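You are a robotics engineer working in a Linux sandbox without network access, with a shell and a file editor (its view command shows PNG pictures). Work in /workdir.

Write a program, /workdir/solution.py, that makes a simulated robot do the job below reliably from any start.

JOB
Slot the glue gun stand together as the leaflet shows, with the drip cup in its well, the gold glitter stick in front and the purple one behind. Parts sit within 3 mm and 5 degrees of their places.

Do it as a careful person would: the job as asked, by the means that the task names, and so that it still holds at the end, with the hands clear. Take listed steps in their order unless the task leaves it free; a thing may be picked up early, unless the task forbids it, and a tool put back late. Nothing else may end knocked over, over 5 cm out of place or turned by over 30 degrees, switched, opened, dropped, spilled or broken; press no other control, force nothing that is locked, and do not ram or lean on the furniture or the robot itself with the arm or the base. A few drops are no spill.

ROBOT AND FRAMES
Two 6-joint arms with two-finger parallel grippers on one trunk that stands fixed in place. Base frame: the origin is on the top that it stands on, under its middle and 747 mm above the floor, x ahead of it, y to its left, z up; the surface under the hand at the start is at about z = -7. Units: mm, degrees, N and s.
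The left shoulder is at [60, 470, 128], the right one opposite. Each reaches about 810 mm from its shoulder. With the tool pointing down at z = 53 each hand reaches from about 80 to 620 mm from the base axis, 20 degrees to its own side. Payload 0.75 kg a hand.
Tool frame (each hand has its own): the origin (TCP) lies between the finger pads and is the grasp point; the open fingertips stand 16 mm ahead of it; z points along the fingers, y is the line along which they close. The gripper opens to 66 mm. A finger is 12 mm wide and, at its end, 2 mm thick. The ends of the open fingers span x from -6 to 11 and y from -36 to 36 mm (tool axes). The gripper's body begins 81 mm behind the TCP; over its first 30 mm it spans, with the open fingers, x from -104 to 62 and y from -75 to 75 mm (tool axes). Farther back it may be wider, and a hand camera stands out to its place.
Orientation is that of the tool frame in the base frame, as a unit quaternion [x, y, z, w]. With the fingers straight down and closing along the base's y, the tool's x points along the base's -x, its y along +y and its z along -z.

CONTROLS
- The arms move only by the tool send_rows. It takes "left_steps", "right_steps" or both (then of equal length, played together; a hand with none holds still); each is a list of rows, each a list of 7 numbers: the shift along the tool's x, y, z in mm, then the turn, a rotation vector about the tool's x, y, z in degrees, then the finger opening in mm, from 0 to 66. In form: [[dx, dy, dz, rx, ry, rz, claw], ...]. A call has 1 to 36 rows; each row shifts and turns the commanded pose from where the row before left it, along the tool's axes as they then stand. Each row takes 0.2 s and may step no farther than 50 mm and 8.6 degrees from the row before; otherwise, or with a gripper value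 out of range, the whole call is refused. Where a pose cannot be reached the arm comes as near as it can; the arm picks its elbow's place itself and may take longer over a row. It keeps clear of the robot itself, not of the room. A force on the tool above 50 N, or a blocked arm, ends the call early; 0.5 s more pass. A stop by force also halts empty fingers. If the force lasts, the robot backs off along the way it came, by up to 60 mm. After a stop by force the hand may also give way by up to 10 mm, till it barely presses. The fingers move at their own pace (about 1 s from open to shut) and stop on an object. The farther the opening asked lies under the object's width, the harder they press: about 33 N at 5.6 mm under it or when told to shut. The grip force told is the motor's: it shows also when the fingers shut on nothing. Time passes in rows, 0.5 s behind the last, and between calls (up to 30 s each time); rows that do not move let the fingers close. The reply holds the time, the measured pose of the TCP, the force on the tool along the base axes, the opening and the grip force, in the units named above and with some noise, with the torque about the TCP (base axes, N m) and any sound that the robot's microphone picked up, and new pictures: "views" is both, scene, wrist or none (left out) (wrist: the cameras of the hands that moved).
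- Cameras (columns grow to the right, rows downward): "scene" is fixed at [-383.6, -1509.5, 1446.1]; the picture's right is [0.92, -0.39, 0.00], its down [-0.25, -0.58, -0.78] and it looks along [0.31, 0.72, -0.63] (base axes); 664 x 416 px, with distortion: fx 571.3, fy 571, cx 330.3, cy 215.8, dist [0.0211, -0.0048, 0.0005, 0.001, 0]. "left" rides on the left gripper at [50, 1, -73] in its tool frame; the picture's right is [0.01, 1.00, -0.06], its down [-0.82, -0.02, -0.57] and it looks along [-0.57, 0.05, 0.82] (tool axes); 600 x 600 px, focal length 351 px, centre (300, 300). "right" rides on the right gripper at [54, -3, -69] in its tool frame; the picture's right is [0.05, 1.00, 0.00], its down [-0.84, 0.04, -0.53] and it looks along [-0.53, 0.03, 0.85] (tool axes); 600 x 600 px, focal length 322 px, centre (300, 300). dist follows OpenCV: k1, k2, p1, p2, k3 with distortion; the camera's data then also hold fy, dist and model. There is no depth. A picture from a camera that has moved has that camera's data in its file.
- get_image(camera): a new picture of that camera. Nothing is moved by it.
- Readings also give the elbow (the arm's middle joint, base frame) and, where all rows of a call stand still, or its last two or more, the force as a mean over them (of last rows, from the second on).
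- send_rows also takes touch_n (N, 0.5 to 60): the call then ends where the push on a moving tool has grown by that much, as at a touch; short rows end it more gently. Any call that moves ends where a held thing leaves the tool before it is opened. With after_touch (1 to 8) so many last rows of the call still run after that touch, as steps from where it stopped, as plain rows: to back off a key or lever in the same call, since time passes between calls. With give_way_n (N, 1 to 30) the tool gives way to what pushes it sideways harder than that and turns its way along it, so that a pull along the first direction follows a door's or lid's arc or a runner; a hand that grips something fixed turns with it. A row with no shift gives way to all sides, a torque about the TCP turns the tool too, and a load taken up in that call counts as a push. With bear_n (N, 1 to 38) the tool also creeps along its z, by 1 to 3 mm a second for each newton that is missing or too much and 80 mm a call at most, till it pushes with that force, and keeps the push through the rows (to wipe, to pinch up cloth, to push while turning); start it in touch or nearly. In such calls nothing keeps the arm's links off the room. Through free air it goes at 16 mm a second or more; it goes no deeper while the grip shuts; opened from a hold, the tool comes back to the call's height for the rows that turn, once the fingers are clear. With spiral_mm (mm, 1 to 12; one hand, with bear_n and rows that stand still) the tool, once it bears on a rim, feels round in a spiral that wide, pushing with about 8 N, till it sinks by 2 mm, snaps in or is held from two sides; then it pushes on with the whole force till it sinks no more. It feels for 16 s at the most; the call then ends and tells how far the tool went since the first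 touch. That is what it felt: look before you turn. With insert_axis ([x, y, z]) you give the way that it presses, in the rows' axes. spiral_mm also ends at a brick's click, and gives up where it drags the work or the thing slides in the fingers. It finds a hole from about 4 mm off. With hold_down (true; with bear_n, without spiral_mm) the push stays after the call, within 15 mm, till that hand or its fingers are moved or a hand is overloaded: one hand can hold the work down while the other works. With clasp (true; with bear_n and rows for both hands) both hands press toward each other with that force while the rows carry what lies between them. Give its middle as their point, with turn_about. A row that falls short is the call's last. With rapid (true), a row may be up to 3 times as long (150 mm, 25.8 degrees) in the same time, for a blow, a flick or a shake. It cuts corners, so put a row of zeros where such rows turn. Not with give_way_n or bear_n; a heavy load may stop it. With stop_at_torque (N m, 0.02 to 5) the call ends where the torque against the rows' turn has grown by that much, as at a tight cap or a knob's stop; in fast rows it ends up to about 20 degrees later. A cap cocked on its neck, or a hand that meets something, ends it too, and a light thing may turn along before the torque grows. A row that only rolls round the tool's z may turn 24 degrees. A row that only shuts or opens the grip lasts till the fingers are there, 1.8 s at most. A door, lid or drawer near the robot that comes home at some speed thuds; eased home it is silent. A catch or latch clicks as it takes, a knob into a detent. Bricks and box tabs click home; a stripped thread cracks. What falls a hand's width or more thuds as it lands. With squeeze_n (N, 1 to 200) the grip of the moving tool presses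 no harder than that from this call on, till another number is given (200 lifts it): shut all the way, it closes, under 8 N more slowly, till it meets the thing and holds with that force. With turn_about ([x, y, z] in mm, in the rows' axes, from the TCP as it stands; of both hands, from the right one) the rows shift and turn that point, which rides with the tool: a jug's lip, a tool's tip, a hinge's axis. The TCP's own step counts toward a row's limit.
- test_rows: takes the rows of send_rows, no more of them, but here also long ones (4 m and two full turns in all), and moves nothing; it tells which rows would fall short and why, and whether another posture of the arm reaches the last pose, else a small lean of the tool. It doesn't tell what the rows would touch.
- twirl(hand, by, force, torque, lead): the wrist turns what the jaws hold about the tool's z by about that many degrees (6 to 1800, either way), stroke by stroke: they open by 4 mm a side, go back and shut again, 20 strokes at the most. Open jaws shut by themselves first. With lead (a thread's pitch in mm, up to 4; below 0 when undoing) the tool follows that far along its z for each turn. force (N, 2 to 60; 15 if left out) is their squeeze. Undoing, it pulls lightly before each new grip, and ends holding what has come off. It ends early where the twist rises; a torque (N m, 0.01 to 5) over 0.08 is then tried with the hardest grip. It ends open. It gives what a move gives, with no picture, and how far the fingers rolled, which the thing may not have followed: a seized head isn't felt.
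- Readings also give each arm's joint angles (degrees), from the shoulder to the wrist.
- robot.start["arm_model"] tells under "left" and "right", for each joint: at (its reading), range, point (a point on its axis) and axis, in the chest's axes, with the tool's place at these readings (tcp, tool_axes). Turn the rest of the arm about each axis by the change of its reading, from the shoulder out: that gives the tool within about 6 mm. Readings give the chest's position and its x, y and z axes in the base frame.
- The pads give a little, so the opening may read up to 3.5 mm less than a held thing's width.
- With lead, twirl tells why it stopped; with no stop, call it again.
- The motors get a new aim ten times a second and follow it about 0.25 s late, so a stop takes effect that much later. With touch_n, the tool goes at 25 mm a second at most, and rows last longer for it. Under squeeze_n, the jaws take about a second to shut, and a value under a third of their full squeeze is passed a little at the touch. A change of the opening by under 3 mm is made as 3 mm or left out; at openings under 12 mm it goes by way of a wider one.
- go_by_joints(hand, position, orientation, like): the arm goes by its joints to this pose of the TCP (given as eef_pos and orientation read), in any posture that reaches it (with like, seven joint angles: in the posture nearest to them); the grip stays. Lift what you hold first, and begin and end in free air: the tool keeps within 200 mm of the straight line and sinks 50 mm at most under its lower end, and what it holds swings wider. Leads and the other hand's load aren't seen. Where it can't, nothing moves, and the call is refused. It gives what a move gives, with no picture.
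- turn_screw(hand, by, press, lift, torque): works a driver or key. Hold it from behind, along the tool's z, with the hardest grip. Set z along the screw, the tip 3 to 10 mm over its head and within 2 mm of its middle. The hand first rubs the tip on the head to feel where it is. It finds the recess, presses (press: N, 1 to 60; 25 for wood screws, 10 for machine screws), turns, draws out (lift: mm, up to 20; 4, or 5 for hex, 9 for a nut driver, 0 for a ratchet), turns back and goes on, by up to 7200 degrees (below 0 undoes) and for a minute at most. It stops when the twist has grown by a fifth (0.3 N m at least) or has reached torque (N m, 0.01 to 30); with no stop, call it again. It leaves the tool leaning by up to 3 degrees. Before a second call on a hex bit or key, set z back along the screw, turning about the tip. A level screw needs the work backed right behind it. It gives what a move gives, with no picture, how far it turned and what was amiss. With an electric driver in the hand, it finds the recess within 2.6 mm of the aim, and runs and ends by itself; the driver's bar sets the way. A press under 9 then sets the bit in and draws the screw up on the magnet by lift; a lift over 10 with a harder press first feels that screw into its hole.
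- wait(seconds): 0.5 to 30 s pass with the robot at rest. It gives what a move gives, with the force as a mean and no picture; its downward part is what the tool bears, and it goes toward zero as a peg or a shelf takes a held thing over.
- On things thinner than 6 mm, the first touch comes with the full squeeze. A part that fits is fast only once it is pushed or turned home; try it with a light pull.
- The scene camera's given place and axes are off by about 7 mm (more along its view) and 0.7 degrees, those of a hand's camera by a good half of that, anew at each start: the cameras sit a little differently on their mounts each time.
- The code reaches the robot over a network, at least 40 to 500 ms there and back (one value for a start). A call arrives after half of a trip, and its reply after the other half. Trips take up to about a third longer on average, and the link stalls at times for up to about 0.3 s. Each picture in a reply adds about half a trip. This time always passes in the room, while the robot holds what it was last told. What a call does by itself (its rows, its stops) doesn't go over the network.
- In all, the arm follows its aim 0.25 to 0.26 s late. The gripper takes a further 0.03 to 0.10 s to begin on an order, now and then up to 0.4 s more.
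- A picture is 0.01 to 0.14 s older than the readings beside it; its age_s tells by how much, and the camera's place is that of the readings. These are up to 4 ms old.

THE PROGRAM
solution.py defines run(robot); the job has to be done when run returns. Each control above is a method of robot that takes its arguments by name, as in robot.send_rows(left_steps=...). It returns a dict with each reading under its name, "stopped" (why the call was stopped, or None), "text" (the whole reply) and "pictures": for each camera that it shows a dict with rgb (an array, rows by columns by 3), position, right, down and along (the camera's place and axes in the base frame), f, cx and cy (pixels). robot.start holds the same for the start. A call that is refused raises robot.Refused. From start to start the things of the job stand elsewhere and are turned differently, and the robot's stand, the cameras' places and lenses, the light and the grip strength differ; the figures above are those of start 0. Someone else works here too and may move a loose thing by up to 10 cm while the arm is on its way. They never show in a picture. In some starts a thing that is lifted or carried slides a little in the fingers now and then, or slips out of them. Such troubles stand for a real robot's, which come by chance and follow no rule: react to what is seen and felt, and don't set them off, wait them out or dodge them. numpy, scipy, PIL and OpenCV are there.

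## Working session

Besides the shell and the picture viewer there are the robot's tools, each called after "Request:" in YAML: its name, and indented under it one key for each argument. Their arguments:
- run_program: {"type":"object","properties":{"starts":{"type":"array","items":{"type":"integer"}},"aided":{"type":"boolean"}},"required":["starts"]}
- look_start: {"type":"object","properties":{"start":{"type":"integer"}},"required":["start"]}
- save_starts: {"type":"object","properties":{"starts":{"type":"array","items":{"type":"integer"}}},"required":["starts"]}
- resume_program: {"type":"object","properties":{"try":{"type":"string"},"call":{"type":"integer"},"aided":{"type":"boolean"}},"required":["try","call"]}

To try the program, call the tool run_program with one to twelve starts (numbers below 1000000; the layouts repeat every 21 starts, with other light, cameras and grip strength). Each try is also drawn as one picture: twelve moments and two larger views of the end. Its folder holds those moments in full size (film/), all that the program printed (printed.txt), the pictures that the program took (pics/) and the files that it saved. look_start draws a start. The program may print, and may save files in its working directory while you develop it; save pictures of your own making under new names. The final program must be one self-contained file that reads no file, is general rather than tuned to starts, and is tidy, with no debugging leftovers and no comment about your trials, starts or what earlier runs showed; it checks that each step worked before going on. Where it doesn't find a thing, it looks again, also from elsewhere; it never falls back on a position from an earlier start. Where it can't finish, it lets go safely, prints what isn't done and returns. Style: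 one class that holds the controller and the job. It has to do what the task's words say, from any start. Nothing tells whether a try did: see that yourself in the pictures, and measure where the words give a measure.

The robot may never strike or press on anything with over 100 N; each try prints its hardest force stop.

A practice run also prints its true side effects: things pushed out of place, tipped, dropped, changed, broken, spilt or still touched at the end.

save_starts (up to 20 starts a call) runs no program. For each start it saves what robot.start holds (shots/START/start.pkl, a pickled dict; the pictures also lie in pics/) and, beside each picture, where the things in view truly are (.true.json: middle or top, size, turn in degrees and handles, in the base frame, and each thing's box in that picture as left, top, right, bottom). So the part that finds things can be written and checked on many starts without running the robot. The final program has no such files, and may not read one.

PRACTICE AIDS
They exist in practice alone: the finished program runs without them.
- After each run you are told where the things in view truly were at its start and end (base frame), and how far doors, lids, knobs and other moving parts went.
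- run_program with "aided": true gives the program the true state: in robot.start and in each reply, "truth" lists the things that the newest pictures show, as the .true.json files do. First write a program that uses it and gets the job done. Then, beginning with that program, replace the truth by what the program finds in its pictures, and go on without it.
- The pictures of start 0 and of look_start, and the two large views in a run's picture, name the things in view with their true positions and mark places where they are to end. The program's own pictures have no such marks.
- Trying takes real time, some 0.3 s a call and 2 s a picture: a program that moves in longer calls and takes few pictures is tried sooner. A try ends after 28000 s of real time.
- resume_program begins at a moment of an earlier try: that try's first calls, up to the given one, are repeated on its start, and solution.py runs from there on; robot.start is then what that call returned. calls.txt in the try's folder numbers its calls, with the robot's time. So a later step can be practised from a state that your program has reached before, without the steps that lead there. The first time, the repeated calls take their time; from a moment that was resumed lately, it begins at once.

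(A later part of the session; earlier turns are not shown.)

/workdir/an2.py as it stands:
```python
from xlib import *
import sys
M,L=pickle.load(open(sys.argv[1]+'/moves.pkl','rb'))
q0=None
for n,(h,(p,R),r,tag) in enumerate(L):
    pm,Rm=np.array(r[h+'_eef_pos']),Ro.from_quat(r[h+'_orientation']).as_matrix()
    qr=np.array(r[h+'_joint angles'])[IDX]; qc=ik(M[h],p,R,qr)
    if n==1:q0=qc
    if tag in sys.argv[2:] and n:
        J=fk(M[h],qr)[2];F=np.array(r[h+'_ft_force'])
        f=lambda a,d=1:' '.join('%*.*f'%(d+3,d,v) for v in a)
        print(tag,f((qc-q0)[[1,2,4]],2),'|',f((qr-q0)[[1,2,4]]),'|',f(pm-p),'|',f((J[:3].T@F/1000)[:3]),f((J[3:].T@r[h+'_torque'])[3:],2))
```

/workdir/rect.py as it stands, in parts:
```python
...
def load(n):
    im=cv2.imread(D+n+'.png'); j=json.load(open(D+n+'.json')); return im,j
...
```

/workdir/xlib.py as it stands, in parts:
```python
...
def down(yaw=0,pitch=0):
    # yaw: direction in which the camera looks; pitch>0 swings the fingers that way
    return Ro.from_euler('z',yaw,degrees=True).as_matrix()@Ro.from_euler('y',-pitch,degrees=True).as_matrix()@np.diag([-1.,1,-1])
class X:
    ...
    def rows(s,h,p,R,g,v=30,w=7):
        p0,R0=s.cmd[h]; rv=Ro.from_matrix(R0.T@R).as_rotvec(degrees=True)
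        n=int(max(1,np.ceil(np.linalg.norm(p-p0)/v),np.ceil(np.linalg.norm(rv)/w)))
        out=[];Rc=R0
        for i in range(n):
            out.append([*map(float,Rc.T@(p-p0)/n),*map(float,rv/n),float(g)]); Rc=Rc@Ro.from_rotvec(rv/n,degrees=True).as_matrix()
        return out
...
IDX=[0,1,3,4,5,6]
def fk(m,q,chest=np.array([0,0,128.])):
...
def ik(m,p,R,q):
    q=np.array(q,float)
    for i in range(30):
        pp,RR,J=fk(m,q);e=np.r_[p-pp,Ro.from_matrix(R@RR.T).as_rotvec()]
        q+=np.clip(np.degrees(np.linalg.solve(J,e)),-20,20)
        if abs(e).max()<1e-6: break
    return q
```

```bash
cd /workdir; python an2.py runs/004_start0 c1 down30 down10 down3 down1 | cut -c1-90 | awk 'NR<26||NR>41'; cat xlib.py > solution.py; cat >> solution.py <<'E'
def run(robot):
    x=X(robot); M=robot.start['arm_model']; L=[]; rng=np.random.default_rng(0)
    def rec(h,tag): L.append((h,x.cmd[h],{k:v for k,v in x.last.items() if k not in('pictures','truth')},tag))
    def go(h,p,R,tag,**k): x.go(h,p,R,quiet=True,**k); rec(h,tag)
    def raw(rows,tag,**k): x.last=robot.send_rows(left_steps=[list(r)+[66] for r in rows],**k); rec(h,tag)
    h='left'
    x.go('right',[300,-400,250],down(0),quiet=True)
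    p0=np.array([300,-30,130.]);R0=down(-90,20)
    go(h,p0+[0,0,50],R0,'a');go(h,p0,R0,'a')
    Z=[0]*6
    for i in range(16): raw([[.001*(-1)**i,0,0,0,0,0]],'tiny')
    for i in range(10): raw([[.001*(-1)**i,0,0,0,0,0],Z,Z],'tinyZ')
    for i in range(10): raw([[.001*(-1)**k,0,0,0,0,0] for k in range(10)],'tiny10')
    for i in range(10): raw([[0,0,0,0,0,.001*(-1)**i]],'tinyR')
    for i in range(10): raw([[.001*(-1)**i,0,0,0,0,0]],'touch',touch_n=30)
    pickle.dump((M,L),open('moves.pkl','wb'))
E
```

```text
c1  0.00 -0.00 -0.00 |  0.3  0.2  0.1 | -1.8  0.3 -4.2 |  0.3  1.9  2.8 -0.04 -0.25  0.00
c1 -0.19  0.32 -0.11 |  0.3  0.2  0.1 | -1.6 -0.6 -4.2 |  0.3  0.9  0.6 -0.12 -0.09 -0.01
c1 -0.38  0.63 -0.23 |  0.3  0.2  0.1 | -0.7 -1.1 -4.2 | -0.2 -0.6 -1.5 -0.09  0.21 -0.05
c1 -0.57  0.94 -0.34 |  0.3  0.2  0.1 | -0.5 -1.9 -4.4 | -0.3 -0.6 -2.8 -0.05  0.25 -0.01
c1 -0.75  1.25 -0.45 |  0.3  0.6 -0.0 | -0.7 -1.6 -6.6 | -0.5 -0.9 -3.5 -0.09  0.23 -0.03
c1 -0.94  1.56 -0.56 |  0.3  0.7 -0.1 | -0.6 -2.2 -7.2 | -0.6 -0.9 -3.8 -0.12  0.26 -0.05
c1 -1.13  1.87 -0.67 |  0.3  1.3 -0.2 | -1.0 -1.5 -10.3 | -0.3 -0.3 -3.7 -0.10  0.24 -0.02
c1 -1.31  2.17 -0.77 |  0.2  1.4 -0.3 | -1.0 -2.1 -10.1 | -0.2 -0.4 -3.9 -0.11  0.26 -0.02
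c1 -1.50  2.48 -0.88 |  0.1  1.7 -0.5 | -1.0 -2.6 -10.5 | -0.4 -0.5 -4.0 -0.09  0.23 -0.01
c1 -1.68  2.78 -0.99 | -0.1  1.9 -0.5 | -0.4 -2.1 -9.9 | -1.0 -0.3 -3.9 -0.09  0.23 -0.03
c1 -1.86  3.08 -1.09 | -0.5  2.5 -0.8 | -0.9 -1.8 -9.9 | -0.7 -0.7 -4.1 -0.12  0.26 -0.04
c1 -1.68  2.78 -0.99 | -0.5  2.6 -0.8 | -0.8 -0.7 -9.9 | -0.2  0.1 -3.0 -0.04  0.27 -0.01
c1 -1.50  2.48 -0.88 | -0.5  2.5 -0.8 | -0.8  0.3 -9.9 |  0.1  1.2  0.1 -0.05 -0.01 -0.02
c1 -1.31  2.17 -0.77 | -0.5  2.5 -0.8 | -0.8  1.3 -9.9 | -0.4  2.6  2.0 -0.09 -0.08 -0.06
c1 -1.13  1.87 -0.67 | -0.5  2.3 -0.8 | -0.3  1.3 -8.2 |  0.2  2.4  2.5 -0.04 -0.20  0.00
c1 -0.94  1.56 -0.56 | -0.5  2.2 -0.8 | -0.3  2.2 -8.0 |  0.1  2.0  2.2 -0.02 -0.25 -0.02
c1 -0.75  1.25 -0.45 | -0.5  1.8 -0.6 |  0.5  2.0 -5.6 |  0.0  2.4  3.0  0.03 -0.26 -0.01
c1 -0.57  0.94 -0.34 | -0.5  1.4 -0.4 |  0.1  1.3 -3.4 |  0.3  1.6  3.0  0.04 -0.25 -0.00
c1 -0.38  0.63 -0.23 | -0.5  1.4 -0.4 |  0.0  2.2 -3.4 |  0.5  1.9  3.3  0.06 -0.30  0.02
c1 -0.19  0.32 -0.11 | -0.5  0.9 -0.2 |  0.4  2.4 -0.4 |  0.3  1.9  4.0  0.02 -0.27  0.02
c1  0.00  0.00 -0.00 | -0.5  0.7 -0.1 |  0.3  2.6  0.4 |  0.2  1.3  3.4 -0.02 -0.16 -0.01
c1  0.19 -0.32  0.11 | -0.3  0.1  0.1 |  0.9  1.9  2.5 |  0.1  1.4  3.7 -0.02 -0.25 -0.04
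c1  0.38 -0.64  0.23 | -0.3  0.1  0.1 |  0.9  2.9  2.5 |  0.3  1.8  4.2  0.01 -0.28 -0.02
c1  0.57 -0.96  0.35 | -0.0 -0.4  0.3 |  0.6  2.3  2.4 |  0.4  1.7  3.8  0.03 -0.24 -0.01
c1  0.77 -1.28  0.46 |  0.1 -0.6  0.3 |  0.6  2.6  2.3 |  0.3  1.3  4.0  0.03 -0.26  0.02
down30  0.00 -0.00  0.00 |  0.3 -0.5  0.5 |  0.8 -0.1 -0.1 | -0.2 -1.2 -2.7 -0.13  0.16 -0
down30 -0.00  0.00 -0.00 |  0.3 -0.1  0.2 |  0.5  0.4 -2.3 | -0.4 -1.4 -3.3 -0.06  0.27 -0
down30 -0.00  0.00 -0.00 |  0.3 -0.0  0.2 |  0.1  0.6 -2.3 | -0.1 -1.0 -2.9 -0.07  0.24 -0
down30  0.00 -0.00 -0.00 | -0.0  0.2  0.1 | -0.1  0.8 -0.7 | -0.1 -1.0 -2.3 -0.12  0.21 -0
down10  0.00  0.00 -0.00 | -0.0 -0.3  0.4 |  0.5  0.4  1.8 | -0.6 -1.3 -2.2 -0.11  0.24 -0
down10  0.00 -0.00 -0.00 | -0.0  0.1  0.1 | -0.1  0.9 -0.3 | -0.4 -1.5 -2.9 -0.12  0.23  0
down10  0.00 -0.00 -0.00 | -0.0 -0.5  0.3 |  0.9 -0.8  3.0 |  0.1 -1.6 -2.1 -0.11  0.21 -0
down10  0.00 -0.00 -0.00 | -0.0 -0.5  0.3 |  0.8 -0.6  3.1 | -0.6 -1.5 -1.9 -0.11  0.29 -0
down3 -0.00  0.00 -0.00 | -0.0 -0.6  0.4 |  0.4 -0.8  3.4 | -0.1 -1.9 -2.6 -0.11  0.22 -0.
down3 -0.00  0.00 -0.00 | -0.0 -0.6  0.4 |  0.6 -0.7  3.5 | -0.0 -2.0 -2.3 -0.07  0.27 -0.
down3 -0.00  0.00 -0.00 | -0.0 -0.3  0.3 |  0.2 -0.3  2.0 | -0.1 -2.0 -2.8 -0.08  0.22 -0.
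down3  0.00 -0.00 -0.00 | -0.0 -0.7  0.6 |  0.6 -1.1  4.4 | -0.2 -2.0 -2.3 -0.06  0.27 -0.
down1  0.00  0.00 -0.00 | -0.0 -1.4  0.9 |  1.3 -2.5  8.3 | -0.2 -2.4 -2.2 -0.05  0.26  0.
down1 -0.00  0.00 -0.00 | -0.0 -1.7  1.3 |  1.5 -1.9  9.4 | -0.5 -1.5 -1.7 -0.08  0.22  0.
down1  0.00  0.00 -0.00 | -0.0 -2.3  1.7 |  2.0 -2.8 12.3 | -0.2 -1.9 -1.2 -0.11  0.24 -0.
down1 -0.00  0.00 -0.00 |  0.2 -2.8  2.0 |  1.4 -4.0 14.1 | -0.5 -2.2 -1.9 -0.09  0.24 -0.
```

Request:
run_program:
  starts: [0]
  aided: true

```text
start 0: the program ran to its end; ended at 93 s after 59 calls; force stops 0; side effects: none; picture: runs/005_start0/film.png
truly, at the start (base frame, mm): stand side middle [261.0, 202.0, 48.0], turned -91.0 degrees; stand side middle [345.0, 201.0, 48.0], turned -91.0 degrees; nozzle rest middle [279.0, -291.0, 30.0], turned 179.0 degrees; barrel rest middle [280.0, -217.0, 33.0], turned 179.0 degrees; drip cup middle [422.0, 93.0, 15.0], turned 24.0 degrees; gold glitter stick middle [415.0, -214.0, 55.0], turned -83.0 degrees; purple glitter stick middle [414.0, -262.0, 55.0], turned -146.0 degrees; stand base middle [303.0, -28.0, 11.0], turned -91.0 degrees; glue gun stand project board middle [342.0, -28.0, 6.0], turned -91.0 degrees; glue gun stand leaflet middle [615.0, -32.0, 125.0], turned -91.0 degrees
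truly, at the end (base frame, mm): stand side middle [261.0, 202.0, 48.0], turned -91.0 degrees; stand side middle [345.0, 201.0, 48.0], turned -91.0 degrees; nozzle rest middle [279.0, -291.0, 30.0], turned 179.0 degrees; barrel rest middle [280.0, -217.0, 33.0], turned 179.0 degrees; drip cup middle [422.0, 93.0, 15.0], turned 24.0 degrees; gold glitter stick middle [415.0, -214.0, 55.0], turned -83.0 degrees; stand base middle [303.0, -28.0, 11.0], turned -91.0 degrees; glue gun stand project board middle [342.0, -28.0, 6.0], turned -91.0 degrees; glue gun stand leaflet middle [615.0, -32.0, 125.0], turned -91.0 degrees; grey-potted succulent middle [614.0, -491.0, 45.0], turned -154.0 degrees; lighthouse project board middle [240.0, -27.0, -281.0], turned -91.0 degrees
```

```bash
cd /workdir; python an2.py runs/005_start0 a tiny tinyZ tiny10 tinyR touch | sed 's/ *-\?0.00 *-\?0.00 *-\?0.00 |/ /'
```

```text
a  -0.4 -0.7  0.6 |  0.5 -0.7  8.4 | -0.0 -2.2 -1.5 -0.10  0.17 -0.02
tiny  -0.4 -0.5  0.4 |  0.6 -0.4  6.7 |  0.4 -2.5 -1.9 -0.11  0.25 -0.00
tiny  -0.4 -0.5  0.4 |  0.6 -0.4  6.7 |  0.1 -1.8 -1.5 -0.10  0.25 -0.02
tiny  -0.4 -0.5  0.4 |  0.6 -0.4  6.7 | -0.3 -2.4 -1.9 -0.11  0.23 -0.02
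tiny  -0.4 -0.5  0.4 |  0.6 -0.4  6.7 | -0.1 -2.2 -1.6 -0.07  0.28  0.01
tiny  -0.4 -0.5  0.4 |  0.6 -0.4  6.7 | -0.6 -2.3 -1.7 -0.11  0.24 -0.04
tiny  -0.4 -0.5  0.4 |  0.6 -0.4  6.7 | -0.2 -2.0 -1.5 -0.09  0.22 -0.06
tiny  -0.4 -0.5  0.4 |  0.6 -0.4  6.7 |  0.1 -1.9 -1.7 -0.10  0.26 -0.03
tiny  -0.4 -0.5  0.4 |  0.6 -0.4  6.7 |  0.0 -2.8 -2.3 -0.08  0.29 -0.01
tiny  -0.4 -0.5  0.4 |  0.6 -0.4  6.7 | -0.2 -2.3 -1.9 -0.08  0.21 -0.06
tiny  -0.4 -0.5  0.4 |  0.6 -0.4  6.7 | -0.5 -2.1 -1.8 -0.13  0.25 -0.04
tiny  -0.4 -0.5  0.4 |  0.6 -0.4  6.7 | -0.6 -1.9 -1.6 -0.10  0.23 -0.00
tiny  -0.4 -0.5  0.4 |  0.6 -0.4  6.7 |  0.1 -2.1 -1.9 -0.09  0.25 -0.02
tiny  -0.4 -0.5  0.4 |  0.6 -0.4  6.7 | -0.1 -2.1 -1.7 -0.08  0.26 -0.04
tiny  -0.4 -0.5  0.4 |  0.6 -0.4  6.6 | -0.5 -1.8 -1.7 -0.07  0.25 -0.01
tiny  -0.4 -0.5  0.4 |  0.6 -0.4  6.6 |  0.3 -1.5 -1.3 -0.10  0.29 -0.01
tiny  -0.4 -0.5  0.4 |  0.6 -0.4  6.6 | -0.4 -2.0 -1.9 -0.08  0.23 -0.04
tinyZ  -0.4 -0.5  0.4 |  0.6 -0.4  6.6 |  0.1 -1.8 -1.5 -0.05  0.25 -0.00
tinyZ  -0.4 -0.5  0.4 |  0.6 -0.4  6.6 |  0.3 -2.0 -1.7 -0.10  0.22 -0.06
tinyZ  -0.4 -0.5  0.4 |  0.6 -0.4  6.6 | -0.3 -2.0 -1.4 -0.10  0.23 -0.02
tinyZ  -0.4 -0.5  0.4 |  0.6 -0.4  6.6 |  0.3 -2.3 -1.6 -0.08  0.27  0.01
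tinyZ  -0.4 -0.5  0.4 |  0.6 -0.4  6.6 | -0.1 -2.2 -1.9 -0.10  0.27 -0.05
tinyZ  -0.4 -0.5  0.4 |  0.6 -0.4  6.6 |  0.0 -2.6 -2.1 -0.13  0.27 -0.04
tinyZ  -0.4 -0.5  0.4 |  0.6 -0.4  6.6 | -0.2 -2.1 -1.9 -0.10  0.26 -0.02
tinyZ  -0.4 -0.5  0.4 |  0.6 -0.4  6.6 | -0.2 -2.1 -1.6 -0.08  0.21 -0.01
tinyZ  -0.4 -0.5  0.4 |  0.6 -0.4  6.6 | -0.3 -2.4 -1.9 -0.08  0.24 -0.00
tinyZ  -0.4 -0.5  0.4 |  0.6 -0.4  6.6 |  0.5 -2.1 -1.8 -0.08  0.30  0.01
tiny10  -0.4 -0.5  0.4 |  0.6 -0.4  6.6 |  0.1 -1.8 -1.3 -0.06  0.28 -0.03
tiny10  -0.4 -0.5  0.4 |  0.6 -0.4  6.6 | -0.4 -1.8 -1.5 -0.06  0.27 -0.01
tiny10  -0.4 -0.5  0.4 |  0.6 -0.4  6.6 | -0.1 -2.5 -2.2 -0.09  0.23 -0.03
tiny10  -0.4 -0.5  0.4 |  0.6 -0.4  6.5 | -0.6 -1.7 -1.4 -0.05  0.24 -0.01
tiny10  -0.4 -0.5  0.4 |  0.6 -0.4  6.5 | -0.2 -2.2 -1.8 -0.12  0.25 -0.05
tiny10  -0.4 -0.5  0.4 |  0.6 -0.4  6.5 |  0.5 -1.8 -1.4 -0.09  0.25 -0.01
tiny10  -0.4 -0.5  0.4 |  0.6 -0.4  6.5 | -0.4 -2.8 -2.2 -0.08  0.22 -0.03
tiny10  -0.4 -0.5  0.4 |  0.6 -0.4  6.5 | -0.0 -2.3 -1.9 -0.11  0.25 -0.03
tiny10  -0.4 -0.5  0.4 |  0.6 -0.4  6.5 | -0.1 -2.3 -1.8 -0.09  0.25 -0.02
tiny10  -0.4 -0.5  0.4 |  0.6 -0.4  6.5 | -0.2 -1.5 -1.6 -0.05  0.28 -0.03
tinyR  -0.4 -0.5  0.4 |  0.6 -0.3  6.5 | -0.4 -2.3 -1.8 -0.06  0.25 -0.02
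tinyR  -0.4 -0.5  0.4 |  0.6 -0.3  6.5 | -0.3 -1.6 -1.4 -0.09  0.28 -0.02
tinyR  -0.4 -0.5  0.4 |  0.6 -0.3  6.5 | -0.1 -2.5 -1.9 -0.08  0.26 -0.02
tinyR  -0.4 -0.5  0.4 |  0.6 -0.3  6.5 |  0.2 -2.2 -1.8 -0.09  0.26 -0.00
tinyR  -0.4 -0.5  0.4 |  0.6 -0.3  6.5 | -0.3 -2.0 -1.6 -0.11  0.25 -0.01
tinyR  -0.4 -0.5  0.4 |  0.6 -0.3  6.5 | -0.3 -2.2 -1.7 -0.09  0.25 -0.03
tinyR  -0.4 -0.5  0.4 |  0.6 -0.3  6.5 |  0.0 -2.2 -1.8 -0.08  0.25 -0.04
tinyR  -0.4 -0.5  0.4 |  0.6 -0.3  6.5 | -0.1 -2.1 -1.9 -0.14  0.24 -0.05
tinyR  -0.4 -0.5  0.4 |  0.6 -0.3  6.5 |  0.1 -2.0 -1.6 -0.10  0.24 -0.02
tinyR  -0.4 -0.5  0.4 |  0.6 -0.3  6.4 | -0.4 -1.5 -1.4 -0.10  0.23 -0.03
touch  -0.4 -0.5  0.4 |  0.6 -0.3  6.4 | -0.3 -2.2 -1.6 -0.09  0.23 -0.03
touch  -0.4 -0.5  0.4 |  0.6 -0.3  6.4 | -0.5 -2.2 -1.7 -0.07  0.27  0.00
touch  -0.4 -0.5  0.4 |  0.6 -0.3  6.4 | -0.2 -2.0 -1.6 -0.09  0.26 -0.03
touch  -0.4 -0.5  0.4 |  0.6 -0.3  6.4 | -0.2 -2.3 -1.9 -0.12  0.29 -0.04
touch  -0.4 -0.5  0.4 |  0.6 -0.3  6.4 | -0.4 -2.0 -1.5 -0.09  0.23 -0.03
touch  -0.4 -0.5  0.4 |  0.6 -0.3  6.4 | -0.3 -2.1 -1.8 -0.09  0.20 -0.02
touch  -0.4 -0.5  0.4 |  0.6 -0.3  6.4 | -0.1 -2.0 -1.6 -0.11  0.27 -0.01
touch  -0.4 -0.5  0.4 |  0.6 -0.3  6.4 |  0.3 -2.0 -1.7 -0.11  0.25 -0.07
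touch  -0.4 -0.5  0.4 |  0.6 -0.3  6.4 |  0.1 -2.0 -1.5 -0.10  0.26 -0.05
touch  -0.4 -0.5  0.4 |  0.6 -0.3  6.4 |  0.4 -1.8 -1.5 -0.09  0.25 -0.01
```

```bash
cd /workdir; cat > an3.py <<'E'
from xlib import *
import sys
M,L=pickle.load(open('runs/004_start0/moves.pkl','rb'))
st=pickle.load(open('shots/0/start.pkl','rb'))
class Rb: start=st
h='left'
def sim(dp,dr):
    x=X(Rb); p,R=x.cmd[h]; E=[];T=[];Q=[]
    for (_,c,r,tag) in L:
        v=int(tag[4:]) if tag.startswith('down') else 30
        for row in x.rows(h,c[0],c[1],66,v):
            row=np.array(row);p=p+R@(np.round(row[:3]/dp)*dp);R=R@Ro.from_rotvec(np.round(row[3:6]/dr)*dr,degrees=True).as_matrix()
        x.cmd[h]=c
        qr=np.array(r[h+'_joint angles'])[IDX];pm,Rm=np.array(r[h+'_eef_pos']),Ro.from_quat(r[h+'_orientation']).as_matrix()
        qc=ik(M[h],p,R,qr);J=fk(M[h],qr)[2]
        E.append(qr-qc);T.append(np.r_[J[:3].T@r[h+'_ft_force']/1000,J[3:].T@r[h+'_torque']]);Q.append(qc)
    return np.array(E),np.array(T),np.array(Q)
for dp,dr in [(1e-6,1e-6),(.1,1e-6),(.1,.1),(.1,.01),(.1,.0573),(.1,.573),(.1,.25),(.2,.1)]:
    E,T,Q=sim(dp,dr);o=[]
    for j in range(6):
        A=np.c_[T[:,j],T[:,6+j],np.ones(len(E))];c=np.linalg.lstsq(A,E[:,j],rcond=None)[0];o.append(np.std(A@c-E[:,j]))
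    print(dp,dr,E.std(0),np.array(o),E[-1])
E
python an3.py
```

```text
1e-06 1e-06 [0.12 0.53 0.41 0.17 0.28 0.2 ] [0.11 0.41 0.35 0.16 0.25 0.2 ] [ 0.16  0.17 -2.81 -0.59  1.96  0.76]
0.1 1e-06 [0.11 0.52 0.34 0.16 0.23 0.2 ] [0.11 0.41 0.27 0.15 0.21 0.19] [-0.07 -0.47 -0.28 -0.36  0.16  0.13]
0.1 0.1 [0.12 0.51 0.35 0.26 0.28 0.27] [0.12 0.4  0.29 0.26 0.25 0.27] [-0.18 -0.47 -0.26  0.31  0.08 -0.66]
0.1 0.01 [0.11 0.52 0.34 0.16 0.23 0.2 ] [0.11 0.41 0.27 0.15 0.21 0.19] [-0.08 -0.47 -0.28 -0.32  0.15  0.08]
0.1 0.0573 [0.12 0.51 0.35 0.16 0.25 0.22] [0.11 0.41 0.28 0.15 0.23 0.22] [-0.06 -0.47 -0.29 -0.46  0.15  0.57]
0.1 0.573 [0.16 0.56 0.75 0.32 0.83 0.49] [0.16 0.49 0.73 0.32 0.81 0.49] [-0.03 -0.68  0.12 -0.5  -0.63 -0.34]
0.1 0.25 [0.23 0.58 0.5  0.62 0.46 0.52] [0.23 0.47 0.44 0.62 0.45 0.5 ] [ 0.18 -0.12 -1.   -1.62  1.53 -0.12]
0.2 0.1 [0.14 0.54 0.55 0.27 0.41 0.29] [0.14 0.42 0.51 0.26 0.38 0.29] [ 0.23  0.6  -5.07 -0.13  3.69  0.5 ]
```

```bash
cd /workdir; cat xlib.py > solution.py; cat >> solution.py <<'E'
def run(robot):
    x=X(robot); M=robot.start['arm_model']; L=[]; rng=np.random.default_rng(0)
    def rec(h,tag): L.append((h,x.cmd[h],{k:v for k,v in x.last.items() if k not in('pictures','truth')},tag))
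    def go(h,p,R,tag,**k): x.go(h,p,R,quiet=True,**k); rec(h,tag)
    def raw(rows,tag,**k):
        x.last=robot.send_rows(left_steps=[list(r)+[66] for r in rows],**k); x.last['left_ft_force']=x.last.get('left_mean force',x.last['left_ft_force'])
        p,R=x.cmd[h]; x.cmd[h]=(p+R@np.sum(rows,0)[:3],R); rec(h,tag)
    h='left'
    x.go('right',[300,-400,250],down(0),quiet=True)
    p0=np.array([300,20,110.]);R0=down(-62,0)
    go(h,p0+[0,0,50],R0,'a');go(h,p0,R0,'a')
    Z=[0]*6
    for a in (.1,.5,1.5):
        for i in range(8): raw([[a*(-1)**i,0,0,0,0,0],Z,Z,Z],'x%g'%a)
    for i in range(8): raw([[0,0,1.5*(-1)**(i+1),0,0,0],Z,Z,Z],'z1.5')
    for i in range(24): raw([[.3,0,0,0,0,0],Z,Z,Z],'xs')
    for i in range(20): raw([[0,.3,0,0,0,0],Z,Z,Z],'ys')
    pickle.dump((M,L),open('moves.pkl','wb'))
E
```

```text
(no output)
```

Request:
run_program:
  starts: [0]
  aided: true

```text
start 0: the program ran to its end; ended at 137 s after 79 calls; force stops 0; side effects: none; picture: runs/006_start0/film.png
truly, at the start (base frame, mm): stand side middle [261.0, 202.0, 48.0], turned -91.0 degrees; stand side middle [345.0, 201.0, 48.0], turned -91.0 degrees; nozzle rest middle [279.0, -291.0, 30.0], turned 179.0 degrees; barrel rest middle [280.0, -217.0, 33.0], turned 179.0 degrees; drip cup middle [422.0, 93.0, 15.0], turned 24.0 degrees; gold glitter stick middle [415.0, -214.0, 55.0], turned -83.0 degrees; purple glitter stick middle [414.0, -262.0, 55.0], turned -146.0 degrees; stand base middle [303.0, -28.0, 11.0], turned -91.0 degrees; glue gun stand project board middle [342.0, -28.0, 6.0], turned -91.0 degrees; glue gun stand leaflet middle [615.0, -32.0, 125.0], turned -91.0 degrees
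truly, at the end (base frame, mm): stand side middle [261.0, 202.0, 48.0], turned -91.0 degrees; stand side middle [345.0, 201.0, 48.0], turned -91.0 degrees; nozzle rest middle [279.0, -291.0, 30.0], turned 179.0 degrees; barrel rest middle [280.0, -217.0, 33.0], turned 179.0 degrees; drip cup middle [422.0, 93.0, 15.0], turned 24.0 degrees; gold glitter stick middle [415.0, -214.0, 55.0], turned -83.0 degrees; stand base middle [303.0, -28.0, 11.0], turned -91.0 degrees; glue gun stand project board middle [342.0, -28.0, 6.0], turned -91.0 degrees; glue gun stand leaflet middle [615.0, -32.0, 125.0], turned -91.0 degrees; grey-potted succulent middle [614.0, -491.0, 45.0], turned -154.0 degrees; lighthouse project board middle [240.0, -27.0, -281.0], turned -91.0 degrees
```

```bash
cd /workdir; cat > an2.py <<'E'
from xlib import *
import sys
M,L=pickle.load(open(sys.argv[1]+'/moves.pkl','rb'))
for n,(h,(p,R),r,tag) in enumerate(L):
    pm,Rm=np.array(r[h+'_eef_pos']),Ro.from_quat(r[h+'_orientation']).as_matrix()
    qr=np.array(r[h+'_joint angles'])[IDX]; qc=ik(M[h],p,R,qr)
    if n==1:q0=qc;p0=p
    if n:
        J=fk(M[h],qr)[2];F=np.array(r[h+'_ft_force'])
        f=lambda a,d=1:' '.join('%*.*f'%(d+3,d,v) for v in a)
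        print(tag,f((qr-q0)),'|',f(R.T@(pm-p0)),'|',f(R.T@F),f((J[3:].T@r[h+'_torque'])[3:5],2))
E
python an2.py runs/006_start0
```

```text
a  0.1 -0.4 -0.8 -0.1  0.6  0.2 | -1.5 -0.4 -8.1 | -0.6 -0.1 -3.8 -0.07  0.19
x0.1  0.1 -0.4 -0.6 -0.1  0.4  0.2 | -1.0 -0.3 -6.5 | -2.4 -0.3 -3.9 -0.09  0.26
x0.1  0.1 -0.4 -0.6 -0.1  0.4  0.2 | -1.0 -0.3 -6.5 | -2.8 -0.1 -3.6 -0.08  0.26
x0.1  0.1 -0.4 -0.5 -0.1  0.3  0.2 | -1.3 -0.3 -6.3 | -1.8 -0.0 -3.9 -0.09  0.23
x0.1  0.1 -0.4 -0.5 -0.1  0.3  0.2 | -1.3 -0.3 -6.3 | -1.8  0.1 -4.2 -0.05  0.29
x0.1  0.1 -0.4 -0.2 -0.1  0.3  0.2 | -0.3 -0.4 -5.1 | -1.6 -0.0 -2.9 -0.06  0.20
x0.1  0.1 -0.4 -0.2 -0.1  0.3  0.2 | -0.3 -0.4 -5.1 | -0.3 -0.2 -2.7 -0.08  0.23
x0.1  0.1 -0.4 -0.2 -0.1  0.3  0.2 | -0.3 -0.4 -5.1 |  3.8 -0.2 -1.2 -0.08  0.15
x0.1  0.1 -0.4 -0.2 -0.1  0.3  0.1 | -0.4 -0.2 -5.1 | -1.3 -0.3 -3.1 -0.10  0.27
x0.5  0.1 -0.4 -0.0 -0.1  0.1  0.1 |  0.0 -0.2 -4.2 | -4.9 -0.3 -3.1 -0.07  0.25
x0.5  0.1 -0.4 -0.0 -0.1  0.1  0.1 |  0.0 -0.2 -4.2 | -4.7 -0.4 -3.3 -0.05  0.29
x0.5  0.1 -0.4 -0.0 -0.1  0.1  0.1 |  0.0 -0.2 -4.2 | -4.5  0.0 -3.5 -0.07  0.24
x0.5  0.1 -0.4 -0.0 -0.1  0.2  0.1 |  0.0 -0.2 -4.2 |  2.7 -0.3 -1.1 -0.09  0.06
x0.5  0.1 -0.4 -0.0 -0.1  0.2  0.1 |  0.0 -0.2 -4.2 |  4.0 -0.1 -1.1 -0.05  0.05
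x0.5  0.1 -0.4 -0.0 -0.1  0.2  0.1 |  0.0 -0.2 -4.2 |  3.8  0.0 -1.0 -0.06  0.06
x0.5  0.1 -0.4 -0.0 -0.1  0.1  0.1 |  0.0  0.0 -4.2 | -1.3 -0.2 -2.7 -0.08  0.17
x0.5  0.1 -0.4 -0.0 -0.1  0.1  0.1 |  0.0  0.0 -4.2 | -1.3 -0.4 -2.4 -0.10  0.19
x1.5  0.1 -0.4  0.5 -0.1 -0.0  0.1 |  1.3  0.0 -1.6 | -6.9 -0.4 -2.5 -0.08  0.23
x1.5  0.1 -0.4  0.5 -0.1 -0.0  0.1 |  1.3  0.0 -1.6 |  4.5 -0.0  0.9 -0.06 -0.11
x1.5  0.1 -0.4  0.5 -0.1 -0.0  0.1 |  1.3  0.0 -1.6 | -5.1 -0.0 -2.1 -0.05  0.20
x1.5  0.1 -0.4  0.5 -0.1 -0.0  0.1 |  1.3  0.0 -1.6 |  2.4  0.2 -0.6 -0.10  0.10
x1.5  0.1 -0.4  0.6 -0.1 -0.1  0.1 |  1.8  0.0 -0.8 | -6.6 -0.3 -2.5 -0.07  0.29
x1.5  0.1 -0.4  0.6 -0.1 -0.1  0.1 |  1.8  0.0 -0.8 |  8.4 -0.0  1.7 -0.08 -0.19
x1.5  0.1 -0.4  0.6 -0.1 -0.1  0.1 |  1.8  0.0 -0.8 | -1.3 -0.0 -0.8 -0.08  0.12
x1.5  0.1 -0.4  0.6 -0.1 -0.1  0.1 |  1.8  0.0 -0.8 |  3.9  0.1  0.7 -0.09 -0.10
z1.5  0.1 -0.4  0.3 -0.1  0.1  0.1 |  1.4 -0.1 -2.4 | 10.8  0.2  3.1 -0.11 -0.28
z1.5  0.1 -0.4  0.3 -0.1  0.1  0.1 |  1.4 -0.1 -2.4 |  7.3  0.0  0.6 -0.07  0.07
z1.5  0.1 -0.4  0.3 -0.1  0.1  0.1 |  1.4 -0.1 -2.4 | 10.1 -0.2  2.3 -0.07 -0.16
z1.5  0.1 -0.4  0.3 -0.1  0.1  0.1 |  1.4 -0.1 -2.4 |  7.3  0.2  0.6 -0.04  0.08
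z1.5  0.1 -0.4  0.3 -0.1  0.1  0.1 |  1.4 -0.1 -2.4 |  9.7  0.4  2.0 -0.11 -0.12
z1.5  0.1 -0.4  0.3 -0.1  0.1  0.1 |  1.4 -0.1 -2.4 |  7.1  0.1  0.8 -0.09  0.13
z1.5  0.1 -0.4  0.3 -0.1  0.1  0.1 |  1.4 -0.1 -2.4 |  4.4 -0.1  0.6 -0.10  0.02
z1.5  0.1 -0.4  0.3 -0.1  0.1  0.1 |  1.4 -0.1 -2.4 |  2.0  0.0 -0.8 -0.08  0.23
xs  0.1 -0.4  0.3 -0.1  0.1  0.1 |  1.4 -0.1 -2.4 |  1.7 -0.1 -0.9 -0.04  0.20
xs  0.1 -0.4  0.3 -0.1  0.1  0.1 |  1.4 -0.1 -2.4 |  1.8 -0.3 -0.6 -0.07  0.21
xs  0.1 -0.4  0.3 -0.1  0.1  0.1 |  1.4 -0.1 -2.4 |  2.0 -0.2 -0.9 -0.04  0.23
xs  0.1 -0.4  0.3 -0.1  0.1  0.1 |  1.4 -0.1 -2.4 |  1.7 -0.0 -1.0 -0.07  0.20
xs  0.1 -0.4  0.3 -0.1  0.1  0.1 |  1.1  0.0 -2.4 | -4.7  0.1 -2.5 -0.10  0.26
xs  0.1 -0.4  0.3 -0.1  0.1  0.1 |  1.1  0.0 -2.4 | -4.9  0.1 -2.4 -0.06  0.26
xs  0.1 -0.4  0.3 -0.1  0.1  0.1 |  1.1  0.0 -2.4 | -4.7 -0.1 -2.5 -0.10  0.27
xs  0.1 -0.4  0.8 -0.1 -0.3  0.1 |  2.3  0.1  0.5 | -5.2  0.0 -1.5 -0.07  0.11
xs  0.1 -0.4  0.8 -0.1 -0.3  0.1 |  2.3  0.1  0.5 | -3.2  0.2 -0.8 -0.06  0.07
xs  0.1 -0.4  0.8 -0.1 -0.3  0.1 |  2.3  0.1  0.5 | -3.2  0.2 -1.1 -0.05  0.09
xs  0.1 -0.4  1.2 -0.1 -0.4  0.1 |  3.4 -0.1  2.3 | -10.0  0.1 -2.1 -0.07  0.26
xs  0.1 -0.4  1.2 -0.1 -0.4  0.1 |  3.4 -0.1  2.3 | -10.1 -0.2 -2.1 -0.07  0.24
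xs  0.1 -0.4  1.2 -0.1 -0.4  0.1 |  3.4 -0.1  2.3 | -10.3  0.1 -2.0 -0.08  0.24
xs  0.1 -0.4  1.5 -0.1 -0.6  0.1 |  4.1  0.1  3.8 | -11.5  0.0 -1.9 -0.08  0.23
xs  0.1 -0.4  1.5 -0.1 -0.6  0.1 |  4.1  0.1  3.8 | -11.7 -0.2 -1.9 -0.07  0.27
xs  0.1 -0.4  1.7 -0.1 -0.7  0.1 |  4.6  0.2  4.8 | -12.1 -0.1 -1.5 -0.08  0.30
xs  0.1 -0.4  1.7 -0.1 -0.7  0.1 |  4.6  0.2  4.8 | -12.4  0.1 -1.4 -0.08  0.26
xs  0.1 -0.4  1.7 -0.1 -0.7  0.1 |  4.6  0.2  4.8 | -12.2  0.2 -1.5 -0.08  0.30
xs  0.1 -0.4  1.7 -0.1 -0.7  0.1 |  4.6  0.2  4.8 | -12.3 -0.1 -1.4 -0.07  0.28
xs  0.1 -0.4  1.8 -0.1 -0.7  0.1 |  4.9 -0.2  5.5 | -13.0 -0.2 -1.6 -0.08  0.25
xs  0.1 -0.4  1.8 -0.1 -0.7  0.1 |  4.9 -0.2  5.5 | -13.1  0.0 -1.4 -0.05  0.26
xs  0.1 -0.4  2.1 -0.1 -0.7  0.1 |  5.9 -0.2  6.9 | -14.8 -0.1 -0.9 -0.08  0.26
xs  0.1 -0.4  2.1 -0.1 -0.7  0.1 |  5.9 -0.2  6.9 | -15.1  0.1 -0.9 -0.07  0.26
xs  0.1 -0.5  2.4 -0.1 -0.9  0.1 |  6.8  0.1  8.3 | -16.8  0.0 -0.3 -0.08  0.28
ys  0.1 -0.5  2.4 -0.1 -0.9  0.1 |  6.8  0.1  8.3 | -16.4  0.1 -0.6 -0.06  0.28
ys  0.1 -0.5  2.4 -0.1 -0.9  0.1 |  6.8  0.1  8.3 | -16.3 -0.1 -0.2 -0.09  0.27
ys  0.1 -0.6  2.8 -0.1 -1.1  0.1 |  7.6 -0.3  8.7 | -16.5  0.1 -0.2 -0.08  0.24
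ys  0.1 -0.6  2.8 -0.1 -1.1  0.1 |  7.6 -0.3  8.9 | -16.4 -0.1 -0.4 -0.07  0.27
ys  0.1 -0.6  2.8 -0.1 -1.1  0.1 |  7.6 -0.3  8.9 | -16.5  0.4 -0.4 -0.08  0.28
ys -0.0 -0.6  2.8 -0.1 -1.1  0.1 |  7.5 -0.1  8.8 | -10.1  0.2  0.9 -0.07  0.12
ys -0.0 -0.6  2.8 -0.1 -1.1  0.1 |  7.5 -0.1  8.8 | -9.5 -0.2  0.8 -0.06  0.17
ys -0.1 -0.6  2.8 -0.1 -1.1  0.0 |  7.8  1.2  8.8 | -8.9  0.0  2.2 -0.02 -0.05
ys -0.1 -0.6  2.8 -0.1 -1.1  0.0 |  7.8  1.2  8.8 | -7.5 -0.1  2.5 -0.08 -0.08
ys -0.1 -0.6  2.8 -0.1 -1.1 -0.1 |  7.7  1.4  8.8 | -7.1 -0.2  2.6 -0.07 -0.10
ys -0.1 -0.6  2.8 -0.1 -1.1 -0.1 |  7.7  1.6  8.8 | -9.3 -0.5  1.3 -0.09  0.08
ys -0.3 -0.6  2.8 -0.1 -1.1 -0.3 |  7.7  3.4  8.7 | -9.4  0.0  1.2 -0.06  0.13
ys -0.3 -0.6  2.8 -0.1 -1.1 -0.3 |  7.7  3.4  8.7 | -9.7  0.1  1.5 -0.06  0.12
ys -0.4 -0.6  2.8 -0.1 -1.1 -0.4 |  7.7  3.5  8.7 | -9.7 -0.1  1.1 -0.06  0.11
ys -0.4 -0.6  2.8 -0.1 -1.1 -0.4 |  7.7  3.5  8.7 | -9.4  0.1  1.4 -0.06  0.08
ys -0.4 -0.6  2.8 -0.1 -1.1 -0.4 |  7.7  3.5  8.7 | -9.7 -0.2  1.4 -0.04  0.13
ys -0.5 -0.6  2.8 -0.1 -1.1 -0.5 |  7.6  4.8  8.7 | -11.1 -0.2  0.7 -0.09  0.09
ys -0.5 -0.6  2.8 -0.1 -1.1 -0.5 |  7.6  4.8  8.7 | -9.3 -0.0  1.1 -0.11  0.13
ys -0.5 -0.6  2.8 -0.1 -1.1 -0.5 |  7.6  4.8  8.7 | -9.3 -0.1  1.0 -0.06  0.14
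ys -0.5 -0.6  2.8 -0.1 -1.1 -0.5 |  7.6  4.8  8.7 | -9.3  0.0  1.3 -0.07  0.11
```

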